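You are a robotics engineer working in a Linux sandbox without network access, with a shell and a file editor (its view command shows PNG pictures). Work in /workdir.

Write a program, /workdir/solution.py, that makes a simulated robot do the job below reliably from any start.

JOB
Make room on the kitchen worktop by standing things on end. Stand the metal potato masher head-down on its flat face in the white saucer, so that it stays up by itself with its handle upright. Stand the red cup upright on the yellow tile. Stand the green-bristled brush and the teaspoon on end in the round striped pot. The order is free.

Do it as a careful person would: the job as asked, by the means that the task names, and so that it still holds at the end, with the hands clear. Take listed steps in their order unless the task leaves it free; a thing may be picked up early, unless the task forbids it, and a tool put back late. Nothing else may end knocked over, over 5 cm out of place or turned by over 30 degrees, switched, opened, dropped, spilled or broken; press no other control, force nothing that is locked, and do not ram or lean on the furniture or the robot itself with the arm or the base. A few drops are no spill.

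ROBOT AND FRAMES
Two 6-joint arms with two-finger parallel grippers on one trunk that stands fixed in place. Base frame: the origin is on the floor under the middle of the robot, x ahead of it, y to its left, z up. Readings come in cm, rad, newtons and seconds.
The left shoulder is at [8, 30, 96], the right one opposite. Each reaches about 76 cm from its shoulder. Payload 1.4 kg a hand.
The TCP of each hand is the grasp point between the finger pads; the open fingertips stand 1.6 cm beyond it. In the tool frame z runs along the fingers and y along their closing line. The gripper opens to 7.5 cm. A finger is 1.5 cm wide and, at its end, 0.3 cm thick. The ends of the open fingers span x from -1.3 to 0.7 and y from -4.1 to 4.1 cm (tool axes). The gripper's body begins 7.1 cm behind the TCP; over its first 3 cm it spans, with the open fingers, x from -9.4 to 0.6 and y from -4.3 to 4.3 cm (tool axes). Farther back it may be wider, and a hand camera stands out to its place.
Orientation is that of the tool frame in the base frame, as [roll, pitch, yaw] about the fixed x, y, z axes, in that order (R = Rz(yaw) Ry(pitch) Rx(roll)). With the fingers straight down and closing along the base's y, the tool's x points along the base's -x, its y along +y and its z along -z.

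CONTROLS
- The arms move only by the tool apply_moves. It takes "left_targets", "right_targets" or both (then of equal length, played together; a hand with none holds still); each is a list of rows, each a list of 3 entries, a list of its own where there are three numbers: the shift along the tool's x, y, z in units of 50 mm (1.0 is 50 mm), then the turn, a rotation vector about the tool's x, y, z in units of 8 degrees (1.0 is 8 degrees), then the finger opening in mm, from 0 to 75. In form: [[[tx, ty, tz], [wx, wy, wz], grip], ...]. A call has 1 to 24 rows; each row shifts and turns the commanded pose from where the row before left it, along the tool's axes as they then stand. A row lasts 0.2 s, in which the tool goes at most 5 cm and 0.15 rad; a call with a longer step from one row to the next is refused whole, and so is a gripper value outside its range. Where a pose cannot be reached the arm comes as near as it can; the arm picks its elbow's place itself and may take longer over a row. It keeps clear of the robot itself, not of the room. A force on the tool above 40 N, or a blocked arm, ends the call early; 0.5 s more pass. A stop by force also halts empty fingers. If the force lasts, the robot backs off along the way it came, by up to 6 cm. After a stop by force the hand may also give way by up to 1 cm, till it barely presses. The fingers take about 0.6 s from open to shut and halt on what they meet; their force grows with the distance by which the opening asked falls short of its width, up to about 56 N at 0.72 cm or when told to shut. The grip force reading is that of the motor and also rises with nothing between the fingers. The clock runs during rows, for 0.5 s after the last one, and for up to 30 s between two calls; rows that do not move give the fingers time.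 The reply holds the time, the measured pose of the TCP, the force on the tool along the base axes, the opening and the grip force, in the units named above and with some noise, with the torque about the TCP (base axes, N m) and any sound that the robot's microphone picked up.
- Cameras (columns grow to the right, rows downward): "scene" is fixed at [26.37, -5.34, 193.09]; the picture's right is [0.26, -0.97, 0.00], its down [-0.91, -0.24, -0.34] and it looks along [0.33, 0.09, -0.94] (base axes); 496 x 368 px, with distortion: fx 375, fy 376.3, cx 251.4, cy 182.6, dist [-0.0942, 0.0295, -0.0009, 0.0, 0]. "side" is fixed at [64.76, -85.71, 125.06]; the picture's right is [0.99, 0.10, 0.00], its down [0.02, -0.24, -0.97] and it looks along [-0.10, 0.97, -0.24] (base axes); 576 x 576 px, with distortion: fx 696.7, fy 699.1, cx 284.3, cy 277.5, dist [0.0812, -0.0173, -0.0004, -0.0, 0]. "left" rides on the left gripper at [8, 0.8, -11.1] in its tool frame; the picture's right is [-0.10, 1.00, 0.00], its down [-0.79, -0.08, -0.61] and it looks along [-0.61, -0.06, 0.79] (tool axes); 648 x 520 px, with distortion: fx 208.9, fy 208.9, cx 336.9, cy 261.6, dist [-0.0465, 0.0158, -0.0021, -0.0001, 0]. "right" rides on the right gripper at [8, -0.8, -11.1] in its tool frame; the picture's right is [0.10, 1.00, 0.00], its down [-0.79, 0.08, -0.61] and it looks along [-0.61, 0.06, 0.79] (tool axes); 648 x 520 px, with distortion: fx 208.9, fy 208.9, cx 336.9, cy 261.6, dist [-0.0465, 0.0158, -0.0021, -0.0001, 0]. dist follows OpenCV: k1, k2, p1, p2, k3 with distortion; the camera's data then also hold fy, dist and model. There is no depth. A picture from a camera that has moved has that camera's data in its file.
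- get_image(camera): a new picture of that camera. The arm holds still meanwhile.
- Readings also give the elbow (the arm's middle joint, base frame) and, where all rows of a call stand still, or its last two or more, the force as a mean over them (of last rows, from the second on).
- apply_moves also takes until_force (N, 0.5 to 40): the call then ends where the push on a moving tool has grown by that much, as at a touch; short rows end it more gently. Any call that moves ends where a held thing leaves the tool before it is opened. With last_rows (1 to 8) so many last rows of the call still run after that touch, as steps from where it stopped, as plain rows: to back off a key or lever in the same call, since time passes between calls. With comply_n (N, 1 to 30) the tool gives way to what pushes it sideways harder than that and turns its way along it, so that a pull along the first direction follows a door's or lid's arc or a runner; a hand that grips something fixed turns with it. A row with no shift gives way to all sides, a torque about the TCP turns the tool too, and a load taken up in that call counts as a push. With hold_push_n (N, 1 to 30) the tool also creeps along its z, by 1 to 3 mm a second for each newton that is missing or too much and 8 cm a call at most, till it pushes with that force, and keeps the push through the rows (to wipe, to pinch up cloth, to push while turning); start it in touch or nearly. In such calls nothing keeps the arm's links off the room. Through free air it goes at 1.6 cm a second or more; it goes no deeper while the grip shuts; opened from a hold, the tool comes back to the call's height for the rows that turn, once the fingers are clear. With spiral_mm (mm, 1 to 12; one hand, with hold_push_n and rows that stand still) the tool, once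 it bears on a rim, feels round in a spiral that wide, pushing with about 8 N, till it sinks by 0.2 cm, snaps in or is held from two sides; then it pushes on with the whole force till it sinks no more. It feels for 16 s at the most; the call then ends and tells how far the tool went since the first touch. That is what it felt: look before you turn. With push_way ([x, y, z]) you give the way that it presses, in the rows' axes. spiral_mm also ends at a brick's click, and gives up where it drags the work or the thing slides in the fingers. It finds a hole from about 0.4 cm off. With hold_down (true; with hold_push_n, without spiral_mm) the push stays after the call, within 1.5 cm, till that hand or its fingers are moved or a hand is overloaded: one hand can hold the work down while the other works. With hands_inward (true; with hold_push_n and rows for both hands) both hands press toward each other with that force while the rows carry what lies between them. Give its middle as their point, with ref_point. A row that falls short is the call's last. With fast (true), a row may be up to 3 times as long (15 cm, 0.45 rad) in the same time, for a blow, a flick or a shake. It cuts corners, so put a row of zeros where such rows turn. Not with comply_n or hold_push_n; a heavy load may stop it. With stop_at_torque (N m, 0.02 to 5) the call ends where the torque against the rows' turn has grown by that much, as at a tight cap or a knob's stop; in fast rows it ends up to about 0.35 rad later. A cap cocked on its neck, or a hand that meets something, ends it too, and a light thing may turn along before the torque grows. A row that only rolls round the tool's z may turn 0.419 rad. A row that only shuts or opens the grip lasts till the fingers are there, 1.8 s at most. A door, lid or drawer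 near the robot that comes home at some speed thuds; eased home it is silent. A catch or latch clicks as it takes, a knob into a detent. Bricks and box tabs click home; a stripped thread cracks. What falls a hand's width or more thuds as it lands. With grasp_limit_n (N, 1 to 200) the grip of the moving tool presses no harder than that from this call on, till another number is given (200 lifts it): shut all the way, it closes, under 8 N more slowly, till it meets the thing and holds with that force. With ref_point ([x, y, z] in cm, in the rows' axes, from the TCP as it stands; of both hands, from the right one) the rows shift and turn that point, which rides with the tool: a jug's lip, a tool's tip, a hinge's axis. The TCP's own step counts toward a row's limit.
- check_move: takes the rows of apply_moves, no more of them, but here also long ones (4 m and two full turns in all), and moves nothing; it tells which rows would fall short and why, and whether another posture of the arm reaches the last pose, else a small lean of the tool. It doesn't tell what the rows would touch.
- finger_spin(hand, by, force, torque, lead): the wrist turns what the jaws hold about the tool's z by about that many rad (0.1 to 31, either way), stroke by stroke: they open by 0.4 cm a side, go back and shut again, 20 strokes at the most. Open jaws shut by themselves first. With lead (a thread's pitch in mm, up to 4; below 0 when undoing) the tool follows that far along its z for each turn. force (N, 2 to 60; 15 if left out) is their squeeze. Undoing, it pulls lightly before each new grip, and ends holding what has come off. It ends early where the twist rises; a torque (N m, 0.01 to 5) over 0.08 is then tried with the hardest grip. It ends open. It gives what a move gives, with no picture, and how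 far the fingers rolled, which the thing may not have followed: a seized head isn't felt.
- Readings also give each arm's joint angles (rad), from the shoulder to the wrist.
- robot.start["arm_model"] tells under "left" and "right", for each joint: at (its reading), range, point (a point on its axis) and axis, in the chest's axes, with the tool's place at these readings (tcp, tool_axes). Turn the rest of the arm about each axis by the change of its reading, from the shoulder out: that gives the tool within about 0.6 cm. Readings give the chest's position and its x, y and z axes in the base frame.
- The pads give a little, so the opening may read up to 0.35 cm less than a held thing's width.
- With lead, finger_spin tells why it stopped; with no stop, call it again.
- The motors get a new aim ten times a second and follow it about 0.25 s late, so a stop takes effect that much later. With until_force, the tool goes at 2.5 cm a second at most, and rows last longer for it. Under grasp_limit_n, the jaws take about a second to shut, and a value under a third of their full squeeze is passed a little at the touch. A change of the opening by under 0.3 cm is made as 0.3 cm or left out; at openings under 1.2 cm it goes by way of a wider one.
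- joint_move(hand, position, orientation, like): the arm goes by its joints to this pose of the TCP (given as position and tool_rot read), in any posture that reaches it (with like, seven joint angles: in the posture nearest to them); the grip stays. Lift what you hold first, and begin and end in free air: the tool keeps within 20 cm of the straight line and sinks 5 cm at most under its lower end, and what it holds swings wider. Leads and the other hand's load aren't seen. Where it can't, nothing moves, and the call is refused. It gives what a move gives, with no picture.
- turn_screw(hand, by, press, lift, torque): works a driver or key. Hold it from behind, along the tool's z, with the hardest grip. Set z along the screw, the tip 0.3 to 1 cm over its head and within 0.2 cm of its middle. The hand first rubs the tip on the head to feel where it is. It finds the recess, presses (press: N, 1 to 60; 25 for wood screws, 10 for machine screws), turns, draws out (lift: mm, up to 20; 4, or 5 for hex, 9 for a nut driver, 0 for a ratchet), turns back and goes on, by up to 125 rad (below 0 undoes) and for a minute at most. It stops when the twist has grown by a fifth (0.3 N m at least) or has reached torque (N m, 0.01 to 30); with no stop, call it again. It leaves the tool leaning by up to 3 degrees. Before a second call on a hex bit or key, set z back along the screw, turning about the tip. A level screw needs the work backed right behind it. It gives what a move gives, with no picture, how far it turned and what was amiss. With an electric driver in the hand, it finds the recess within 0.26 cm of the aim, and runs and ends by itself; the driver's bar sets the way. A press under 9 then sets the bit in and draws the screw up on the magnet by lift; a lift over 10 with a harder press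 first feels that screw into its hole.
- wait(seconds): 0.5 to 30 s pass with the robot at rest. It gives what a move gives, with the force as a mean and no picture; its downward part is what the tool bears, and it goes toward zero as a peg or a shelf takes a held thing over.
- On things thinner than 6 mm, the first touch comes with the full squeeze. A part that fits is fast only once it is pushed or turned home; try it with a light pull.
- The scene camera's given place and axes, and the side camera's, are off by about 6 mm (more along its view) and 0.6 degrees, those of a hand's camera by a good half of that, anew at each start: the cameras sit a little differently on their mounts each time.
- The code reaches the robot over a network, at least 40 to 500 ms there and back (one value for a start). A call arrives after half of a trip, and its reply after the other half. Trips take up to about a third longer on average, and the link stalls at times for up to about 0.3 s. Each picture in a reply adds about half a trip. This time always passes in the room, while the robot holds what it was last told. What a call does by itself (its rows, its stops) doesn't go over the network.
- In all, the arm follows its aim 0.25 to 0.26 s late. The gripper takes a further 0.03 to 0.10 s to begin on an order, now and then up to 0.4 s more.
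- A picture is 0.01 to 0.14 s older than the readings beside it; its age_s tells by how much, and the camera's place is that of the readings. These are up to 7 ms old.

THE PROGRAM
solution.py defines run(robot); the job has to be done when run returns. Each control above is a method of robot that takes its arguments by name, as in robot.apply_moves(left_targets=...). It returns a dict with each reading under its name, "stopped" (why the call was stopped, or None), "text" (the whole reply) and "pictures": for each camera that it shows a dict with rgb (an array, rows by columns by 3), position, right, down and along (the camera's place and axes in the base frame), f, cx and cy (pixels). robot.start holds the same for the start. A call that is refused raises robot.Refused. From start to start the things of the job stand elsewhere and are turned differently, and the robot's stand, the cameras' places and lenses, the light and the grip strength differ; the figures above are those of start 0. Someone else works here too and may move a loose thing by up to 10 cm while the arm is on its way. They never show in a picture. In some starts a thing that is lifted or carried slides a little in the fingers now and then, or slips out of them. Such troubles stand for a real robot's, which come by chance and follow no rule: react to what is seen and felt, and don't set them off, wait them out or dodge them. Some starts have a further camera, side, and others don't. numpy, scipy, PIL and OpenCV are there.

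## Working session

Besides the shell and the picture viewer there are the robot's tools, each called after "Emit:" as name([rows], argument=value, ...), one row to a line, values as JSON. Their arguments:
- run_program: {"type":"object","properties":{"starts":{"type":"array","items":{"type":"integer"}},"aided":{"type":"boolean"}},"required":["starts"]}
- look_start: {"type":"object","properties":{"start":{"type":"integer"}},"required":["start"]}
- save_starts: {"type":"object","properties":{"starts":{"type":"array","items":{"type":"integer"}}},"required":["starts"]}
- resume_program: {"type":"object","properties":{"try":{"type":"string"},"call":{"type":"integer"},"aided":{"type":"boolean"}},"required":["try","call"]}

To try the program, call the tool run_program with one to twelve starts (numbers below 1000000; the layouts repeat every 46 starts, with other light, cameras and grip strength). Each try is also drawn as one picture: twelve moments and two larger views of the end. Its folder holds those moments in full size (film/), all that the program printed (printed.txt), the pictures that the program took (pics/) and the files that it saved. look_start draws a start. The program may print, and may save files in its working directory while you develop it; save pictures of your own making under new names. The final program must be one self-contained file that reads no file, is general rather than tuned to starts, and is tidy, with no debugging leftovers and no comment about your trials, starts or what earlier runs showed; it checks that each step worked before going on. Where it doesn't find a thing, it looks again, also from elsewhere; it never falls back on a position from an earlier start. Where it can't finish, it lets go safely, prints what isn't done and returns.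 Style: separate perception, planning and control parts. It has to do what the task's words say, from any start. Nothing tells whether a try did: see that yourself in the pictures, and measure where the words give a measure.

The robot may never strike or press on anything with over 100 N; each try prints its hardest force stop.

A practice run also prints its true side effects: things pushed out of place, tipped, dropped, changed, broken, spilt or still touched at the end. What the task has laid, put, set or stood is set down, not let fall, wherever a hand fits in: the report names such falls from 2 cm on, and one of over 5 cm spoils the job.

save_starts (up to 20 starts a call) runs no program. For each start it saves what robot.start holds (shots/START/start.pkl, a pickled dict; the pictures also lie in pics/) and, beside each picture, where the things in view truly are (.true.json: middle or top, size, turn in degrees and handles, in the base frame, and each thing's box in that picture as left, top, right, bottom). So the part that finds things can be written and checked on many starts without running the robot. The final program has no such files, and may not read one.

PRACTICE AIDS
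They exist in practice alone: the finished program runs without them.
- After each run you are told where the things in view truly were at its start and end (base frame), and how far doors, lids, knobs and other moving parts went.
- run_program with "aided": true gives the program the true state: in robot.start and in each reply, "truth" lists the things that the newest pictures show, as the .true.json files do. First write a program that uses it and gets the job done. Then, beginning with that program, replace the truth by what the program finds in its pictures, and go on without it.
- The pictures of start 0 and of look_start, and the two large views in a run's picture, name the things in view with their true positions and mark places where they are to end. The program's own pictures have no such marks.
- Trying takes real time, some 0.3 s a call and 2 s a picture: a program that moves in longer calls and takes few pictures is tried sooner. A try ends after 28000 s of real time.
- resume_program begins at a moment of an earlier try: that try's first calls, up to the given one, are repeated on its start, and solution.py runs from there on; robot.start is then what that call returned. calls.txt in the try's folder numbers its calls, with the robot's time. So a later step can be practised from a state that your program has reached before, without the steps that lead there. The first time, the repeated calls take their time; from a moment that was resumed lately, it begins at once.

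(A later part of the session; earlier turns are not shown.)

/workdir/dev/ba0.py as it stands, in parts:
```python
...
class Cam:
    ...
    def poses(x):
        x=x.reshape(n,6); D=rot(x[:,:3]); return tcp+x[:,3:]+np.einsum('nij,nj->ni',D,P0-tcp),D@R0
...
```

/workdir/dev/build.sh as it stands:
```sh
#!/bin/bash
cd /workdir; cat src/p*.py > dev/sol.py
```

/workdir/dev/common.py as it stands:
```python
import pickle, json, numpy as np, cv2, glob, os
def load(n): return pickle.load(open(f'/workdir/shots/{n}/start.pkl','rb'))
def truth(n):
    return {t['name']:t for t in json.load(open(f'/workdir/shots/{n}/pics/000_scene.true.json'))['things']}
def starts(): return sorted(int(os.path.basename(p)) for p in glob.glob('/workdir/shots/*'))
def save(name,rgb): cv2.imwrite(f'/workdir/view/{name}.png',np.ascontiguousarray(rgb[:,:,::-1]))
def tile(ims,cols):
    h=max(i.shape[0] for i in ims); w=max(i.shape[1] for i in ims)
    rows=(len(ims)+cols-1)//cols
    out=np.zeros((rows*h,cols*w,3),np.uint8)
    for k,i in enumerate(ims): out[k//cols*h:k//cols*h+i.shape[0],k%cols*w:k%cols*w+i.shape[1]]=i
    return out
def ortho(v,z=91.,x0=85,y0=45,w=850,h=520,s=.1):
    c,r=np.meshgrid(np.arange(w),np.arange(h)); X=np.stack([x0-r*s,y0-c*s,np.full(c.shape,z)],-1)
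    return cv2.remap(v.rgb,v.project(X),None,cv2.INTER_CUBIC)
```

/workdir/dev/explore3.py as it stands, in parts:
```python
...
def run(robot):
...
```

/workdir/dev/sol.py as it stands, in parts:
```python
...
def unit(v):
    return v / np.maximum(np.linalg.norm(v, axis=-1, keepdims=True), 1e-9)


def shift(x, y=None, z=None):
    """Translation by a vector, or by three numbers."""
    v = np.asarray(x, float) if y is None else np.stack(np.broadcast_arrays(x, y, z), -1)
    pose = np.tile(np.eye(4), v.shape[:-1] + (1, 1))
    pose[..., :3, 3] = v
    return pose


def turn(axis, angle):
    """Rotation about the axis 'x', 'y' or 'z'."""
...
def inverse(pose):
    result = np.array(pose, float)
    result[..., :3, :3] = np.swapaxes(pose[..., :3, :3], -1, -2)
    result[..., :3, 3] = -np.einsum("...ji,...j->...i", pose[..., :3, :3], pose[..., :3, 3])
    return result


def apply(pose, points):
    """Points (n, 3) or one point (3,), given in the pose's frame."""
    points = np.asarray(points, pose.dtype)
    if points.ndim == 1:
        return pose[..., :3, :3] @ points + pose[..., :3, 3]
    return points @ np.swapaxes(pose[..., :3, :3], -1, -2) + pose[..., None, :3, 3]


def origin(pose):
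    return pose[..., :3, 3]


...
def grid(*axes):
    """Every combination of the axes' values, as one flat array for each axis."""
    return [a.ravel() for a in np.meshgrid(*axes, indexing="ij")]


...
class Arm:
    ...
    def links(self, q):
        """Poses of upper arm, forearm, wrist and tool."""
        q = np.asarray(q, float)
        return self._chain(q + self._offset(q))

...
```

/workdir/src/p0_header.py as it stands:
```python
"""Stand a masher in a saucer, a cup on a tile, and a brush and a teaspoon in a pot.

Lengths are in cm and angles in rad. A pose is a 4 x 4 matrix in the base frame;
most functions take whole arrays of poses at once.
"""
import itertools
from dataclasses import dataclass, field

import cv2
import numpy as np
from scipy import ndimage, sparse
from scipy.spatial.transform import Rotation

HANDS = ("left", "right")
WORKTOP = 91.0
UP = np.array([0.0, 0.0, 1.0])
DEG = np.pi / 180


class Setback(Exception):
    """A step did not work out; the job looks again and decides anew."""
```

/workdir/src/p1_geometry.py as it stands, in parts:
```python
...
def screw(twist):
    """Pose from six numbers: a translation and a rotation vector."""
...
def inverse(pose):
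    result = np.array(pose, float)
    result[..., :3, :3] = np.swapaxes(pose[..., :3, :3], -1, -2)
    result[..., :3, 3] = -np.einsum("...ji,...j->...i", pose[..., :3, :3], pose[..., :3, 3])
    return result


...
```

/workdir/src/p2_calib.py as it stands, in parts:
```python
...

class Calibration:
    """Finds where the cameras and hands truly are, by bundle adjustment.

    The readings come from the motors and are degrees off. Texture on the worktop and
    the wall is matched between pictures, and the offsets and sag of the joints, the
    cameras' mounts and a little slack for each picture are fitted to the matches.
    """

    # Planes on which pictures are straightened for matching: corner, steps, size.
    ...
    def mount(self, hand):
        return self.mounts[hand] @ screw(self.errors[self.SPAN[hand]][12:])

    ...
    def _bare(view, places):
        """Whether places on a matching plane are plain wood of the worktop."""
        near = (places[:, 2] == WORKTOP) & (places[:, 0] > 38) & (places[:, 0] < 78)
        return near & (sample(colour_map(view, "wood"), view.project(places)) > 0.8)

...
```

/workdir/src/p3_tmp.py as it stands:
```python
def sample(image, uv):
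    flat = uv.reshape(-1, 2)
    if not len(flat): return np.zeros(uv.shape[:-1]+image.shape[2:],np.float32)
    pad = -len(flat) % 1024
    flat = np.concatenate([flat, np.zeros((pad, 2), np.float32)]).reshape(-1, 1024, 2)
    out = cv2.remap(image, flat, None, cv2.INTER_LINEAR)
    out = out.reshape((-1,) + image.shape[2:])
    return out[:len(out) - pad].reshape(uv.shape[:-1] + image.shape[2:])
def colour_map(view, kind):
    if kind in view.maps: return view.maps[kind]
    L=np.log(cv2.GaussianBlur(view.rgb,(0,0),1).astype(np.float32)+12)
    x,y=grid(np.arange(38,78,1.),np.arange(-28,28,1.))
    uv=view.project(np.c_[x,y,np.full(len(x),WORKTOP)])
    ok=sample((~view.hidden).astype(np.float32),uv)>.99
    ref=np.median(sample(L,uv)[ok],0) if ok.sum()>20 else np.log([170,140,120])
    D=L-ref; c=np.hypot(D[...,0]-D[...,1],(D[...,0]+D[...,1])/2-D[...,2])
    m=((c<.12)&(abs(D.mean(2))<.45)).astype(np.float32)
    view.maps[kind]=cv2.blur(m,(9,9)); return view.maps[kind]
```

View /workdir/view/z.png

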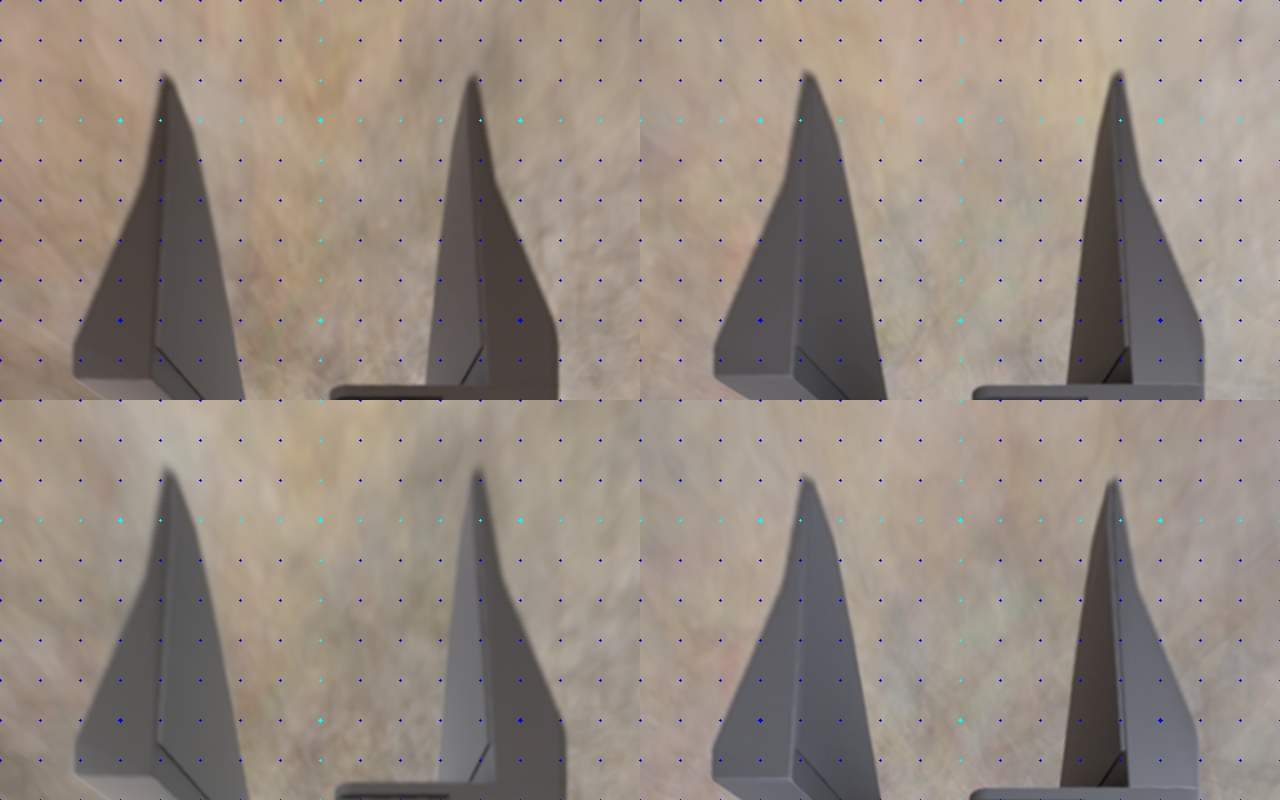

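```bash
cd /workdir && rm src/p3_tmp.py && git mv 2>/dev/null; mv src/p2_calib.py src/p4_calib.py && cat > src/p2_shapes.py <<'E'
# ======================================================================
# Shapes of the things and of the robot
# ======================================================================

def line(*corners, step=1.0):
    """Points along a polyline and its direction there. Further columns are carried along."""
    corners = np.array(corners, float)
    runs = np.diff(corners[:, :3], axis=0)
    marks = np.r_[0, np.cumsum(np.linalg.norm(runs, axis=1))]
    count = max(1, round(marks[-1] / step))
    at = (np.arange(count) + 0.5) * marks[-1] / count
    points = np.stack([np.interp(at, marks, column) for column in corners.T], 1)
    return points, unit(runs[np.searchsorted(marks, at) - 1])


def ring(radius, z, count, x=0.0):
    angles = 2 * np.pi * (np.arange(count) + 0.5) / count
    out = np.stack([np.cos(angles), np.sin(angles), 0 * angles], 1)
    return out * radius + [x, 0, z], np.cross(UP, out)


def box(x, y, z, step):
    """Outline of a level rectangle, counter-clockwise."""
    return line((x, y, z), (-x, y, z), (-x, -y, z), (x, -y, z), (x, y, z), step=step)


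def facing(tangents, slope):
    """Outward normals of a level outline, raised by slope; zero where seen from all sides."""
    if slope is None:
        return 0 * tangents
    return np.cross(tangents, UP) * np.cos(slope * DEG) + UP * np.sin(slope * DEG)


def crease(curve, slope=None):
    """Edge probes on a sharp edge: point, tangent, two half axes (none) and normal."""
    points, tangents = curve
    return np.stack([points, tangents, 0 * points, 0 * points, facing(tangents, slope)], 1)


def rod(curve, thin):
    """Edge probes on both outlines of a rod; its points carry half width and half thickness."""
    points, tangents = curve
    across = unit(np.cross(tangents, thin))
    axes = [across * points[:, 3:4], np.cross(across, tangents) * points[:, 4:5], 0 * across]
    return np.concatenate([np.stack([points[:, :3], side * tangents] + axes, 1)
                           for side in (1, -1)])


def spots(colour, curve, slope=None):
    """Colour probes: the colour's name, points and normals."""
    return colour, curve[0][:, :3], facing(curve[1], slope)


def lathe(*profile):
    """Dense points on a body of revolution, from (radius, z) corners."""
    points = line(*[(r, 0, z) for r, z in profile], step=0.25)[0]
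    return np.concatenate([ring(r, z, 4 + int(r * 25))[0] for r, _, z in points])


def strip(*corners, thin):
    """Dense points in a rod; its corners carry half width and half thickness."""
    points, tangents = line(*corners, step=0.2)
    across = unit(np.cross(tangents, thin))
    return np.concatenate([points[:, :3] + a * across * points[:, 3:4]
                           + b * np.cross(across, tangents) * points[:, 4:5]
                           for a in np.linspace(-1, 1, 1 + 2 * int(4 * points[:, 3].max() + 1))
                           for b in (-1, 1)])


class Shape:
    """A thing in its own frame, whose origin is where it rests on the worktop.

    edges and spots are probes to find it with, solid is a cloud of points that fills it,
    and rests are the ways it can lie, the usual one first.
    """
    CELL, BORDER = 0.25, 5.0

    def __init__(self, name, edges, spots=(), solid=(), rests=(np.eye(4),)):
        self.name, self.spots, self.rests = name, spots, np.array(rests)
        self.edges = np.concatenate(edges).astype(np.float32)
        if solid:
            cloud = np.concatenate(solid)
            self.corner = cloud.min(0) - self.BORDER
            cells = np.rint((cloud - self.corner) / self.CELL).astype(int)
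            empty = np.ones(cells.max(0) + int(self.BORDER / self.CELL), bool)
            empty[tuple(cells.T)] = False
            self.distances = (ndimage.distance_transform_edt(empty) * self.CELL).astype(np.float32)
            self.hull = self._spread_out(cloud, 40)
            self.middle = (cloud.min(0) + cloud.max(0)) / 2

    @staticmethod
    def _spread_out(cloud, count):
        chosen, gaps = [], np.linalg.norm(cloud - cloud.mean(0), axis=1)
        for _ in range(count):
            chosen.append(cloud[gaps.argmax()])
            gaps = np.minimum(gaps if len(chosen) > 1 else np.inf,
                              np.linalg.norm(cloud - chosen[-1], axis=1))
        return np.array(chosen)

    def distance(self, points):
        """Distance from the thing to points given in its frame."""
        cells = (points - self.corner) / self.CELL
        inside = np.clip(cells, 0, np.array(self.distances.shape) - 1)
        near = self.distances[tuple(np.moveaxis(np.rint(inside).astype(int), -1, 0))]
        return near + np.linalg.norm(cells - inside, axis=-1) * self.CELL


def masher_shape():
    handle = (0, 0, 7.5, 0.8, 0.22), (0, 0, 24.5, 0.8, 0.22)
    wires = [(x, 0, z, 0.22, 0.22) for x, z in ((-2.85, 0.7), (0, 7.4), (2.85, 0.7))]
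    eye = [(1.13 * np.sin(a), 0, 25.7 - 1.13 * np.cos(a), 0.17, 0.17)
           for a in np.linspace(0, 2 * np.pi, 9)]
    plate = (-3.3, 0, 0.15, 1.75, 0.15), (3.3, 0, 0.15, 1.75, 0.15)
    return Shape(
        "masher",
        [rod(line(*handle, step=1.4), Y), rod(line(*wires, step=1.4), Y), rod(line(*eye), Y),
         crease(box(3.3, 1.75, 0.15, 1.0))],
        [spots("dark", line(*handle, step=2.5)), spots("dark", box(2.3, 0.9, 0.3, 2.2))],
        [strip(*handle, thin=Y), strip(*wires, thin=Y), strip(*eye, thin=Y), strip(*plate, thin=UP)],
        [np.eye(4), shift(0, 12, 1.75) @ turn("x", 93.4 * DEG),
         shift(12, 0, 3.3) @ turn("y", -94.5 * DEG)])


def cup_shape():
    body = (0, 0, 0.5, 2.65, 2.65), (0, 0, 5.9, 3.2, 3.2)
    handle = [(x, 0, z, 0.5, 0.5) for x, z in ((3.3, 5.0), (5.2, 5.0), (6.2, 4.4), (6.5, 3.3),
                                               (6.1, 2.1), (5.0, 1.45), (3.0, 1.3))]
    return Shape(
        "cup",
        [rod(line(*body), Y), rod(line(*handle), Y), crease(ring(2.92, 5.95, 20)),
         crease(ring(3.2, 5.9, 16), 150), crease(ring(2.55, 0.1, 16), -15)],
        [spots("red", ring(3.05, 4.6, 8), -5), spots("red", ring(2.8, 1.8, 8), -5),
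         spots("red", line(*handle, step=2.0)), spots("white", ring(1.8, 5.9, 5), 90)],
        [lathe((0, 0), (2.5, 0), (3.2, 6)), strip(*handle, thin=Y)],
        [np.eye(4)] + [shift(0, 0, 2.6) @ turn("y", 84.3 * DEG) @ turn("z", side * 65 * DEG)
                       for side in (1, -1)])


def spoon_shape():
    handle = [(-7, 0, 0.12, 0.33, 0.1), (-5.5, 0, 0.18, 0.38, 0.1), (-4, 0, 0.35, 0.36, 0.1),
              (-2, 0, 0.7, 0.3, 0.1), (0, 0, 1.0, 0.22, 0.1), (2.3, 0, 1.3, 0.18, 0.1)]
    angles = np.linspace(0, 2 * np.pi, 17)
    rim = np.stack([4.72 - 2.3 * np.cos(angles), -1.45 * np.sin(angles),
                    1.05 + 0.25 * np.cos(angles)], 1)
    bowl = [(x, 0, 0.65, y, 0.3 * y) for x, y, _ in rim[8:] * (1, 1, 0)]
    return Shape(
        "teaspoon",
        [rod(line(*handle, step=0.8), UP), crease(line(*rim[1:-1], step=0.7)),
         crease(line((-7, 0.1, 0.12), (-7, -0.1, 0.12)))],
        [spots("steel", line(*handle, step=1.8)), spots("steel", ring(0.8, 0.8, 4, 4.7)),
         spots("steel", line((2.6, 0, 1), (6.9, 0, 0.7), step=1.4)),
         spots("wood", ring(3.6, 0, 6, 4.7)), spots("wood", ring(2.2, 0, 4, -3))],
        [strip(*handle, thin=UP), strip(*bowl, thin=UP)],
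        [np.eye(4), shift(0, 0, 1.6) @ turn("y", -5 * DEG) @ turn("x", np.pi)])


def brush_shape():
    handle = [(-10.3, 0, 0.55, 0.85, 0.5), (-7.5, 0, 0.55, 0.95, 0.5), (-3, 0, 0.55, 0.8, 0.5),
              (1, 0, 0.55, 0.95, 0.5), (4.3, 0, 0.55, 1.25, 0.5)]
    head = (4.3, 0, 0.55, 1.7, 0.55), (10.3, 0, 0.55, 1.75, 0.45)
    return Shape(
        "brush",
        [rod(line(*handle), UP), rod(line(*head), UP),
         crease(line((4.3, -1.2, 0.8), (4.3, 1.2, 0.8), step=0.6)),
         crease(line((10.3, -1.4, 0.55), (10.3, 1.4, 0.55), step=0.7)),
         crease(line((-10.3, -0.5, 0.55), (-10.3, 0.5, 0.55), step=0.5))],
        [spots("green", line((4.5, y, 0.7), (10.1, y, 0.7), step=1.4)) for y in (-0.9, 0.9)],
        [strip(*handle, thin=UP), strip(*head, thin=UP)])


def pot_shape():
    wall = ((3.6, 0), (4.0, 1.1), (5.3, 2.3), (6.0, 4.0), (6.25, 5.6), (6.0, 7.6), (5.5, 9.1),
            (4.9, 10.1), (3.6, 11.4), (3.0, 11.8))
    stripes = (3.0, 11.75, None), (3.65, 11.3, 50), (5.0, 9.9, 35), (5.65, 8.7, 20), (5.98, 7.4, 10)
    return Shape(
        "pot",
        [crease(ring(r, z, 20), slope) for r, z, slope in stripes],
        [spots("yellow", ring(4.35, 10.6, 10), 45), spots("green", ring(5.85, 8.05, 10), 15),
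         spots("red", ring(6.1, 5.5, 8), 0), spots("red", ring(1.5, 11.7, 3), 90)],
        [lathe(*wall)])


def saucer_shape():
    return Shape(
        "saucer",
        [crease(ring(6.5, 1.5, 40)), crease(ring(3.75, 0.45, 12))],
        [spots("white", ring(5.5, 1.4, 10)), spots("white", ring(2.2, 0.5, 4)),
         spots("wood", ring(8.5, 0, 8))],
        [lathe((0, 0.4), (3.75, 0.4), (4.9, 1.2), (6.5, 1.6))])


def tile_shape():
    return Shape(
        "tile",
        [crease(box(5.2, 5.2, 1.2, 1.0))],
        [spots("yellow", box(4.3, 4.3, 1.2, 2.2)), spots("wood", ring(9.5, 0, 6))],
        [strip((-5.25, 0, 0.6, 5.25, 0.55), (5.25, 0, 0.6, 5.25, 0.55), thin=UP)])


def hob_shape():
    """The row of knobs, from the front one on, with the hob's and the worktop's edges."""
    knobs = (0, 12, 24)
    return Shape(
        "hob",
        [rod(line((x, 0, 1, 1.6, 1.6), (x, 0, 3.2, 1.5, 1.5), step=0.7), Y) for x in knobs]
        + [crease(line((-5, -5, 0.3), (30, -5, 0.3), step=3)),
           crease(line((-14.7, -60, 0), (-14.7, 10, 0), step=4))],
        [spots("dark", ring(0.6, 2.2, 3, x)) for x in knobs]
        + [spots("white", line((-5, -3.4, 0.6), (29, -3.4, 0.6), step=6)),
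           spots("wood", line((-11, -20, 0), (-11, 10, 0), step=6))])


def fingers_shape():
    """The open fingers' outlines toward the hand's camera, in the tool frame."""
    outline = np.array([(-4.1, 3.75, -3.65), (-0.45, 3.75, 1.25), (0.45, 3.8, 1.58),
                        (0.47, 4.05, 1.55), (0.75, 4.36, -1.55), (1.1, 5.75, -5.7)])
    return Shape("fingers", [crease(line(*outline * (1, side, 1), step=0.3)) for side in (1, -1)])


class Body:
    """Balls (x, y, z, radius) that fill an arm, in the frames of its links."""
    UPPER = [(0, 0, z, 3.5) for z in (10, 15, 20)] + [(0, 0, 26.4, 4.8)]
    FORE = [(-4.5, 0, 3, 4.2)] + [(-6, 0, z, 3.2) for z in (8, 12, 16, 20)]
    WRIST = [(0, 0, 0, 4.5), (0, 0, 7.4, 3.8), (-6.6, 0, 7.4, 4.2)]
    HAND = ([(-4.4, 0, z, 3.2) for z in (-9, -12.5)] + [(-8, 0, -10, 2.4)]
            + [(x, y, -7.6, 1.9) for x in (-0.8, -4.4, -8) for y in (-3.2, 0, 3.2)]
            + [(x, 0, -11.4, 1.2) for x in (0.5, 3, 5.5)] + [(8.5, 0, -11.6, 2.1)])
    # Balls (x, z, radius) that lie behind a finger's pad, from the tip on.
    FINGER = np.array([(0, 1.15, 0.45), (0.1, 0.3, 0.55), (-0.9, 0, 0.55), (0.1, -0.9, 0.7),
                       (-1.9, -1.3, 0.7), (0, -2.4, 0.95), (-3.4, -2.9, 0.95), (-0.2, -4.3, 1.3),
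                       (-5.6, -4.4, 1.1), (-0.3, -6, 1.4), (-8.4, -5.7, 1.3)])
    RADII = np.r_[np.array(UPPER + FORE + WRIST + HAND)[:, 3], np.tile(FINGER[:, 2], 2)]
    FINGERS = slice(-2 * len(FINGER), None)

    @classmethod
    def centres(cls, links, opening):
        """The balls' centres, for the links' poses."""
        x, z, radius = cls.FINGER.T
        fingers = [np.stack([x, side * (opening / 2 + radius), z], 1) for side in (1, -1)]
        parts = [np.array(part)[:, :3] for part in (cls.UPPER, cls.FORE, cls.WRIST, cls.HAND)]
        parts[-1] = np.concatenate([parts[-1]] + fingers)
        return np.concatenate([apply(link, part) for link, part in zip(links, parts)], -2)

    @staticmethod
    def blocks(opening):
        """Corners of convex blocks that hold what a hand's camera sees of the hand."""
        finger = np.array([(0.6, 0, 1.7), (-0.6, 0, 1.5), (0.6, 0.4, 1.7), (1.2, 2.3, -5.4),
                           (1.2, 2.3, -6.6), (1.2, 0, -6.6), (-6, 0, -6), (-5, 2, -7)])
        return [(finger + (0, opening / 2, 0)) * (1, side, 1) for side in (1, -1)] + [
            np.stack(grid((1.1, -9), (-4.6, 4.6), (-5.9, -8.4)), 1),
            np.stack(grid((-1.5, -6), (-2.8, 2.8), (-8, -15)), 1)]


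E
python - <<'E'
import re
s=open('/workdir/src/p0_header.py').read()
s=s.replace('UP = np.array([0.0, 0.0, 1.0])','X, Y, UP = np.eye(3)')
open('/workdir/src/p0_header.py','w').write(s)
s=open('/workdir/src/p4_calib.py').read()
i=s.index('class Calibration')
open('/workdir/src/p4_calib.py','w').write(s[i:].replace('sample(colour_map(view, "wood"), view.project(places)) > 0.8','sample(cv2.blur(view.colour("wood"), (9, 9)), view.project(places)) > 0.8'))
E
cat > src/p3_views.py <<'E'
# ======================================================================
# Perception: pictures and the cameras' calibration
# ======================================================================

def sample(image, uv):
    """Values of a float image at an array of pixels; nan off the picture."""
    flat = uv.reshape(-1, 2)
    padded = np.concatenate([flat, np.zeros((1024 - len(flat) % 1024, 2), np.float32)])
    values = cv2.remap(image, padded.reshape(-1, 1024, 2), None, cv2.INTER_LINEAR,
                       borderValue=(np.nan,) * 4)
    values = values.reshape((-1,) + image.shape[2:])
    return values[:len(flat)].reshape(uv.shape[:-1] + image.shape[2:])


class View:
    """A picture with its lens, the camera's given pose and its calibrated pose."""

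    # Lowest and highest lightness, redness and yellowness, as logarithms against the wood.
    COLOURS = {"wood": ((-0.5, -0.1, -0.13), (0.4, 0.13, 0.22)),
               "white": ((-0.5, -0.3, -0.5), (9, -0.08, -0.12)),
               "dark": ((-9, -0.3, -0.6), (-0.5, 0.15, 0.15)),
               "red": ((-9, 0.25, -9), (9, 9, 9)),
               "yellow": ((-0.9, -0.25, 0.2), (9, 0.12, 9)),
               "green": ((-9, -9, -0.3), (9, -0.26, 9))}
    SOFTNESS = np.array([0.3, 0.08, 0.1], np.float32)

    def __init__(self, camera, picture):
        self.camera = camera
        self.rgb = np.ascontiguousarray(picture["rgb"][..., :3], np.uint8)
        self.focal = (picture["f"], picture.get("fy", picture["f"]))
        self.centre = (picture["cx"], picture["cy"])
        self.dist = [float(d) for d in picture.get("dist", np.zeros(5))]
        u, _, vt = np.linalg.svd(np.array([picture[k] for k in ("right", "down", "along")]).T)
        self.given = shift(picture["position"])
        self.given[:3, :3] = u @ vt
        self.pose = self.given
        self.joints = None
        self.slack = np.zeros(6)
        self.hidden = np.zeros(self.rgb.shape[:2], bool)
        self.features = []
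        self.wood = np.zeros(3, np.float32)
        self.maps = {}

    def pixels(self, local):
        """Pixels of points in the camera's frame; those behind it fall off the picture."""
        depth = np.maximum(local[..., 2], 1e-3)
        x, y = local[..., 0] / depth, local[..., 1] / depth
        r = np.minimum(x * x + y * y, 6)
        k1, k2, p1, p2 = self.dist[:4]
        gain = 1 + r * (k1 + k2 * r) + 2 * (p1 * y + p2 * x)
        uv = np.stack([(x * gain + p2 * r) * self.focal[0] + self.centre[0],
                       (y * gain + p1 * r) * self.focal[1] + self.centre[1]], -1)
        return np.clip(uv, -3000, 3000).astype(np.float32)

    def project(self, points):
        return self.pixels((points - origin(self.pose)) @ self.pose[:3, :3])

    def cover(self, blocks):
        """Mask of the pixels near convex blocks, given by corners in the camera's frame."""
        mask = np.zeros(self.hidden.shape, np.uint8)
        for uv in map(self.pixels, blocks):
            if np.abs(uv).max() < 3000:
                cv2.fillConvexPoly(mask, cv2.convexHull(np.rint(uv).astype(np.int32)), 1)
        return cv2.dilate(mask, np.ones((5, 5), np.uint8)) > 0

    def hide_balls(self, centres, radii):
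        local = apply(inverse(self.pose), centres)
        first = unit(np.cross(local, Y))
        second = unit(np.cross(local, first))
        around = ring(1.05, 0, 12)[0]
        self.hidden |= self.cover(c + r * (around[:, :1] * a + around[:, 1:2] * b)
                                  for c, r, a, b in zip(local, radii, first, second))

    def tones(self):
        """Lightness, redness and yellowness; nan where the robot is in the way."""
        if "tones" not in self.maps:
            smooth = cv2.GaussianBlur(self.rgb.astype(np.float32), (0, 0), 0.7)
            mix = np.array([(1 / 3, 1, 0.5), (1 / 3, -1, 0.5), (1 / 3, 0, -1)], np.float32)
            self.maps["tones"] = np.log(smooth + 20) @ mix
            self.maps["tones"][self.hidden] = np.nan
        return self.maps["tones"]

    def balance(self, otherwise):
        """Take the tone of the worktop's wood from this picture, if it shows enough of it."""
        x, y = grid(np.arange(38, 80.0), np.arange(-30, 30.0))
        tones = sample(self.tones(), self.project(np.c_[x, y, np.full(len(x), WORKTOP)]))
        tones = tones[np.isfinite(tones[:, 0])]
        woody = tones[(np.abs(tones[:, 1:] - otherwise[1:]) < (0.13, 0.22)).all(1)]
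        self.wood = np.median(woody, 0) if len(woody) > 150 else otherwise

    def colour(self, name):
        """How well each pixel has a colour, from 0 to 1. Steel is any pale one but wood's."""
        if name not in self.maps:
            if name == "steel":
                fit = 1 - np.max([self.colour(c) for c in ("wood", "red", "yellow", "green")], 0)
            else:
                low, high = np.array(self.COLOURS[name], np.float32) + self.wood
                inside = np.minimum(self.tones() - low, high - self.tones()) / self.SOFTNESS
                fit = np.clip(inside.min(2) + 0.5, 0, 1)
            self.maps[name] = fit.astype(np.float32)
        return self.maps[name]


E
cat > dev/data.py <<'E'
from cal1 import *
NAMES={'masher':'potato masher','cup':'coffee cup','teaspoon':'teaspoon','brush':'pastry brush','pot':'striped pot','saucer':'dishwasher tablet saucer','tile':'tile trivet','hob':'hob front left knob'}
SH={s.name:s for s in (f() for f in (masher_shape,cup_shape,spoon_shape,brush_shape,pot_shape,saucer_shape,tile_shape,hob_shape))}
def tpose(name,t):
    T=shift(*t['centre'][:2],91)
    if name in('hob','pot','saucer'): return T
    return T@turn('z',t['yaw']*DEG)@shift(-1.95*(name=='cup'),0,0)
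RUNS=('006_start9','006_start10','005_start7','005_start13','005_start3')
def oldrun(run):
    C=pickle.load(open(f'../runs/{run}/cal.pkl','rb')); n=int(run.split('start')[1])
    for v in C.views:
        v.maps={}
        if v.camera in HANDS: v.hidden=v.cover([apply(inverse(C.mount(v.camera)),b) for b in Body.blocks(7.5)])
        v.balance(np.array([5,.17,.25],np.float32))
        v.true={k:tpose(k,t) for k in NAMES for t in (v.truth or []) if t['name']==NAMES[k]}
    return C
def draw(v,shape,T,size=300,pad=1.25):
    loc=inverse(v.pose)@T; c=origin(inverse(loc)); P,Tn,A,B,N=shape.edges.transpose(1,0,2); ray=P-c
    n=np.cross(Tn,ray); d=np.linalg.norm(n,axis=1); n=n/d[:,None]; ext=np.hypot((A*n).sum(1),(B*n).sum(1)); ext=ext/np.sqrt(np.maximum(1-(ext/d)**2,.1))
    vis=(N*ray).sum(1)<=0; uv=v.pixels(apply(loc,P+n*ext[:,None]))[vis]
    lo,hi=uv.min(0),uv.max(0); s=size/max((hi-lo).max()*pad,20); m=(lo+hi)/2
    M=np.array([[s,0,size/2-s*m[0]],[0,s,size/2-s*m[1]]],float)
    rgb=np.where(v.hidden[...,None],v.rgb//2+np.array([0,0,60],np.uint8),v.rgb)
    im=cv2.warpAffine(rgb,M,(size,size),flags=cv2.INTER_CUBIC)
    for p in uv: cv2.circle(im,tuple(np.rint((M@np.r_[p,1])*16).astype(int).tolist()),18,(0,255,255),-1,cv2.LINE_AA,4)
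    return np.ascontiguousarray(im[::-1,::-1]) if v.camera in HANDS else im
E
cat > dev/m7.py <<'E'
from data import *
import time
Cs=[oldrun(r) for r in RUNS]
stat={}
for C in Cs:
  for v in C.views:
    for k,T in v.true.items():
        loc=inverse(v.pose)@T; c=origin(inverse(loc))
        if np.linalg.norm(c)>55 and v.camera!='scene': continue
        for col,P,N in SH[k].spots:
            f=sample(v.tones(),v.pixels(apply(loc,P)))[(N*(P-c)).sum(1)<=0]-v.wood
            m=sample(v.colour(col),v.pixels(apply(loc,P)))[(N*(P-c)).sum(1)<=0]
            stat.setdefault((k,col),[]).append(np.c_[f,m])
for k,f in stat.items():
    f=np.concatenate(f); f=f[np.isfinite(f).all(1)]
    print(k,len(f),*[np.percentile(f[:,i],[10,50,90]) for i in range(3)],round(f[:,3].mean(),2))
print([np.median([v.wood for v in C.views if v.camera==c],0) for C in Cs for c in ('left','right','scene')])
ims=[]
for k in ('masher','cup','pot','teaspoon','brush'):
    c=[]
    for C in Cs:
        b=[(np.linalg.norm(origin(v.pose)-origin(v.true[k])),v) for v in C.views if k in v.true and np.isfinite(sample(v.tones(),v.project(apply(v.true[k],SH[k].hull)))).mean()>.95]
        if b: c.append(min(b,key=lambda a:a[0])[1])
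    ims+=[draw(v,SH[k],v.true[k],260) for v in (c+c)[:5]]
save('z',tile(ims,5))
E
cd dev; bash build.sh; export OMP_NUM_THREADS=1 OPENBLAS_NUM_THREADS=1; python m7.py
```

```text
('masher', 'dark') 1325 [-1.51 -1.06 -0.5 ] [-0.1  -0.01  0.06] [-0.11 -0.    0.12] 0.84
('cup', 'red') 1049 [-1.09 -0.65 -0.25] [0.16 0.57 0.77] [0.08 0.27 0.37] 0.83
('cup', 'white') 487 [-0.83 -0.23  0.33] [-0.15 -0.1   0.01] [-0.22 -0.13 -0.  ] 0.5
('teaspoon', 'steel') 1286 [-0.79 -0.34  0.22] [-0.12 -0.03  0.1 ] [-0.18 -0.06  0.13] 0.58
('teaspoon', 'wood') 1063 [-0.41 -0.02  0.14] [-0.07  0.    0.07] [-0.1   0.    0.13] 0.8
('brush', 'green') 771 [-0.92 -0.61 -0.36] [-0.46 -0.4  -0.23] [-0.18 -0.09  0.05] 0.88
('pot', 'yellow') 701 [-0.51 -0.12  0.21] [-0.11 -0.02  0.07] [0.14 0.62 0.86] 0.84
('pot', 'green') 589 [-0.72 -0.42 -0.03] [-0.17  0.13  0.35] [0.13 0.39 0.58] 0.06
('pot', 'red') 751 [-1.62 -0.77 -0.15] [0.42 0.79 1.14] [-0.08  0.14  0.28] 0.95
('saucer', 'white') 1021 [0.02 0.12 0.19] [-0.15 -0.13 -0.09] [-0.19 -0.16 -0.11] 0.78
('saucer', 'wood') 571 [-0.35 -0.05  0.05] [-0.1   0.01  0.08] [-0.12  0.02  0.14] 0.85
('tile', 'yellow') 1737 [-0.19 -0.11  0.03] [-0.05 -0.03 -0.  ] [0.41 0.78 0.9 ] 0.94
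('tile', 'wood') 661 [-0.4   0.01  0.14] [-0.05 -0.01  0.07] [-0.06 -0.    0.14] 0.83
('hob', 'dark') 563 [-1.48 -1.27 -0.93] [-0.14 -0.09 -0.05] [-0.25 -0.18 -0.13] 1.0
('hob', 'white') 421 [0.12 0.2  0.28] [-0.15 -0.14 -0.12] [-0.24 -0.22 -0.18] 0.98
('hob', 'wood') 302 [-0.16  0.03  0.16] [-0.07 -0.01  0.03] [-0.13 -0.01  0.03] 0.9
[array([5.11, 0.19, 0.27], dtype=float32), array([5.19, 0.14, 0.21], dtype=float32), array([5.07, 0.2 , 0.29], dtype=float32), array([5.2 , 0.12, 0.19], dtype=float32), array([5.22, 0.11, 0.14], dtype=float32), array([5.22, 0.16, 0.21], dtype=float32), array([5.17, 0.16, 0.18], dtype=float32), array([5.22, 0.11, 0.12], dtype=float32), array([5.07, 0.09, 0.1 ], dtype=float32), array([5.18, 0.11, 0.16], dtype=float32), array([5.3 , 0.1 , 0.14], dtype=float32), array([5.22, 0.11, 0.15], dtype=float32), array([5.  , 0.18, 0.24], dtype=float32), array([5.22, 0.18, 0.23], dtype=float32), array([5.03, 0.2 , 0.25], dtype=float32)]
```

View /workdir/view/z.png

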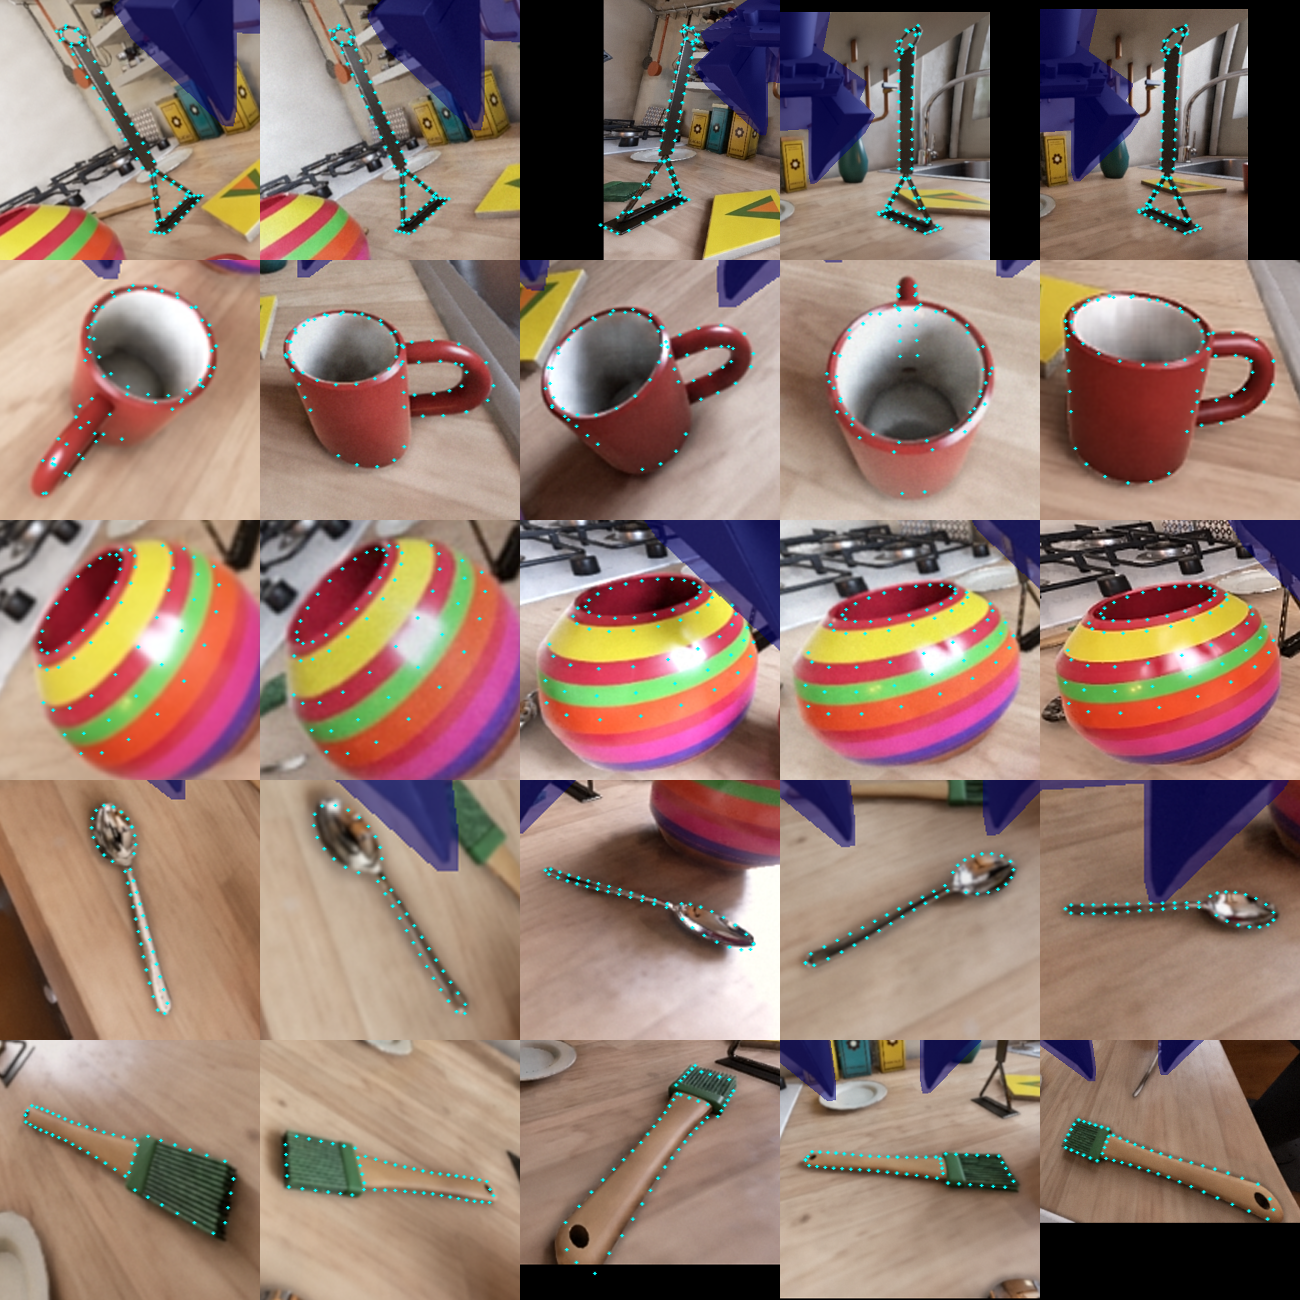

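```bash
cd /workdir && cat > src/p5_fit.py <<'E'


# ======================================================================
# Perception: fitting shapes to pictures
# ======================================================================

def edge_evidence(view, shape, local, reach):
    """Contrast across each edge probe, from 0 to 1, for poses in the camera's frame.

    reach is how many pixels to either side are compared. Unseen probes give nan.
    """
    points, tangents, wide, thick, normals = shape.edges.transpose(1, 0, 2)
    rays = points - origin(inverse(local))[:, None]
    out = np.cross(tangents, rays)
    distance = np.linalg.norm(out, axis=-1) + 1e-6
    out /= distance[..., None]
    extent = np.hypot(np.sum(out * wide, -1), np.sum(out * thick, -1))
    extent /= np.sqrt(np.maximum(1 - (extent / distance) ** 2, 0.2))
    step = (local[:, 2, :3] @ points.T + local[:, 2, 3:]) * np.float32(reach / view.focal[0])
    inner = np.where(extent > 0, np.maximum(extent - step, 0), -step)
    tones = [sample(view.tones(), view.pixels(apply(local, points + out * offset[..., None])))
             for offset in (inner, inner + 2 * step)]
    contrast = np.sqrt((tones[0] - tones[1]) ** 2 @ np.array([1, 4, 3], np.float32))
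    return np.where(np.sum(normals * rays, -1) <= 0, contrast / (contrast + 0.25), np.nan)


def spot_evidence(view, shape, local):
    """How well each colour probe has its colour, from 0 to 1; nan where unseen."""
    camera = origin(inverse(local))
    found = [np.zeros((len(local), 0), np.float32)]
    for colour, points, normals in shape.spots:
        fit = sample(view.colour(colour), view.pixels(apply(local, points)))
        found.append(np.where(camera @ normals.T >= np.sum(points * normals, 1), fit, np.nan))
    return np.concatenate(found, 1)


class Fit:
    """Finds a shape's pose in some views, each with the frame that the pose is given in."""

    CHANCE = 0.3
    TRIES, KEPT = 96, 12

    def __init__(self, shape, views, frames=None):
        self.shape, self.views = shape, views
        frames = [np.eye(4)] * len(views) if frames is None else frames
        self.frames = [inverse(view.pose) @ frame for view, frame in zip(views, frames)]
        self.random = np.random.default_rng(0)

    def _locals(self, poses):
        flat = poses.reshape(-1, 4, 4)
        return [(view, (frame @ flat).astype(np.float32))
                for view, frame in zip(self.views, self.frames)]

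    def score(self, poses, reach=None):
        """Evidence beyond chance, summed over the probes; without reach, of colours alone."""
        total = 0
        for view, local in self._locals(poses):
            total = total + np.nansum(spot_evidence(view, self.shape, local) - self.CHANCE, 1)
            if reach:
                edges = edge_evidence(view, self.shape, local, reach)
                total = total + np.nansum(edges - self.CHANCE, 1)
        return total.reshape(poses.shape[:-2])

    def quality(self, pose):
        """For each view: the share of the probes that it shows, and how well they agree."""
        rows = []
        for view, local in self._locals(pose):
            edges = edge_evidence(view, self.shape, local, 1.2)[0]
            beside = edge_evidence(view, self.shape, local @ shift(0, 0, 0).astype(np.float32), 1.2)[0]
            colours = spot_evidence(view, self.shape, local)[0]
            rows.append([np.isfinite(edges).mean()]
                        + [np.nansum(e) / max(np.isfinite(e).sum(), 1) for e in (edges, colours)])
        return np.array(rows)

    def refine(self, pivots, tails, spread, reaches=(3, 2.5, 2, 1.5, 1.2, 1.2, 1.2), tries=TRIES):
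        """Best poses of the form pivot @ screw(twist) @ tail, and their scores.

        Cross-entropy search from each pivot, for twists of about the given spread.
        """
        count = len(pivots)
        mean = np.zeros((count, 1, 6))
        steps = self.random.normal(size=(count, 3 * tries, 6))
        for reach in reaches:
            steps[:, 0] = 0
            twists = mean + steps
            scores = self.score(pivots[:, None] @ screw(twists * spread) @ tails[:, None], reach)
            scores -= 0.1 * np.sum(twists ** 2 * (spread > 0), -1)
            order = np.argsort(-scores, 1)[:, :self.KEPT, None]
            kept = np.take_along_axis(twists, order, 1)
            mean = kept[:, :1]
            steps = self.random.normal(size=(count, tries, self.KEPT)) @ (kept - mean)
            steps *= self.random.uniform(0.3, 1.2, (count, tries, 1)) / np.sqrt(self.KEPT)
        return pivots @ screw(mean[:, 0] * spread) @ tails, scores.max(1)

    def best(self, pivots, tails, spread, seeds=8):
        """The best pose near any of many guesses, each a pivot with its tail."""
        poses = pivots @ tails
        chosen = np.argsort(-self.score(poses))[:1500]
        scores = self.score(poses[chosen], 3)
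        marks = apply(poses[chosen], self.shape.edges[::12, 0])
        picks = []
        for _ in range(seeds):
            picks.append(chosen[scores.argmax()])
            gaps = np.linalg.norm(marks - marks[scores.argmax()], axis=-1).max(1)
            scores[gaps < 2.5] = -np.inf
        poses, scores = self.refine(pivots[picks], tails[picks], spread, (3, 2.5, 2, 1.5), 48)
        pivot = poses[scores.argmax()] @ inverse(tails[picks][scores.argmax()])
        return self.refine(pivot[None], tails[picks][scores.argmax()][None], spread / 3)[0][0]


E
python - <<'E'
s=open('/workdir/src/p1_geometry.py').read()
s=s.replace("""    result = np.array(pose, float)
""","""    result = pose.copy()
""")
open('/workdir/src/p1_geometry.py','w').write(s)
E
cat > dev/m8.py <<'E'
from data import *
Cs=[oldrun(r) for r in RUNS[:3]]
def prof(name,rs,zs,slope):
    R,Z=grid(rs,zs); n=16
    S=Shape('x',[crease(ring(r,z,n),slope) for r,z in zip(R,Z)]); tot=0; cnt=0
    for C in Cs:
        for v in C.views:
            if name in v.true and np.linalg.norm(origin(v.pose)-origin(v.true[name]))<42:
                e=edge_evidence(v,S,(inverse(v.pose)@v.true[name])[None].astype(np.float32),1.)[0].reshape(-1,n)
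                tot=tot+np.nansum(e,1); cnt=cnt+np.isfinite(e).sum(1)
    m=(tot/np.maximum(cnt,1)).reshape(len(rs),len(zs))
    pk=(m==ndimage.maximum_filter(m,7))&(m>.35)
    print(name,[(round(float(rs[i]),2),round(float(zs[j]),2),round(float(m[i,j]),2)) for i,j in zip(*np.nonzero(pk))])
    return cv2.resize(cv2.applyColorMap((m.T[::-1]*300).clip(0,255).astype(np.uint8),cv2.COLORMAP_JET)[:,:,::-1],None,fx=5,fy=5,interpolation=cv2.INTER_NEAREST)
ims=[prof('pot',np.arange(2.5,7,.1),np.arange(0,12.4,.1),25),prof('cup',np.arange(2,4,.05),np.arange(5,7,.05),None),prof('cup',np.arange(2,4,.05),np.arange(-.6,1,.05),-15),prof('saucer',np.arange(3,7.2,.07),np.arange(0,2.2,.07),None)]
save('z',np.hstack([np.pad(i,((0,620-len(i)),(0,10),(0,0))) for i in ims]))
E
cd dev; bash build.sh; export OMP_NUM_THREADS=1 OPENBLAS_NUM_THREADS=1; time python m8.py
```

```text
pot [(3.2, 12.0, 0.69), (3.7, 11.6, 0.73), (4.9, 10.1, 0.69), (5.3, 2.4, 0.62), (5.5, 9.2, 0.74), (5.8, 8.1, 0.76), (5.9, 3.9, 0.68), (6.2, 5.7, 0.59), (6.2, 6.5, 0.61)]
cup [(3.0, 5.9, 0.67)]
cup [(2.75, 0.3, 0.68)]
saucer [(6.5, 1.19, 0.55)]
real	0m16.695s
user	0m8.943s
sys	0m7.571s
```

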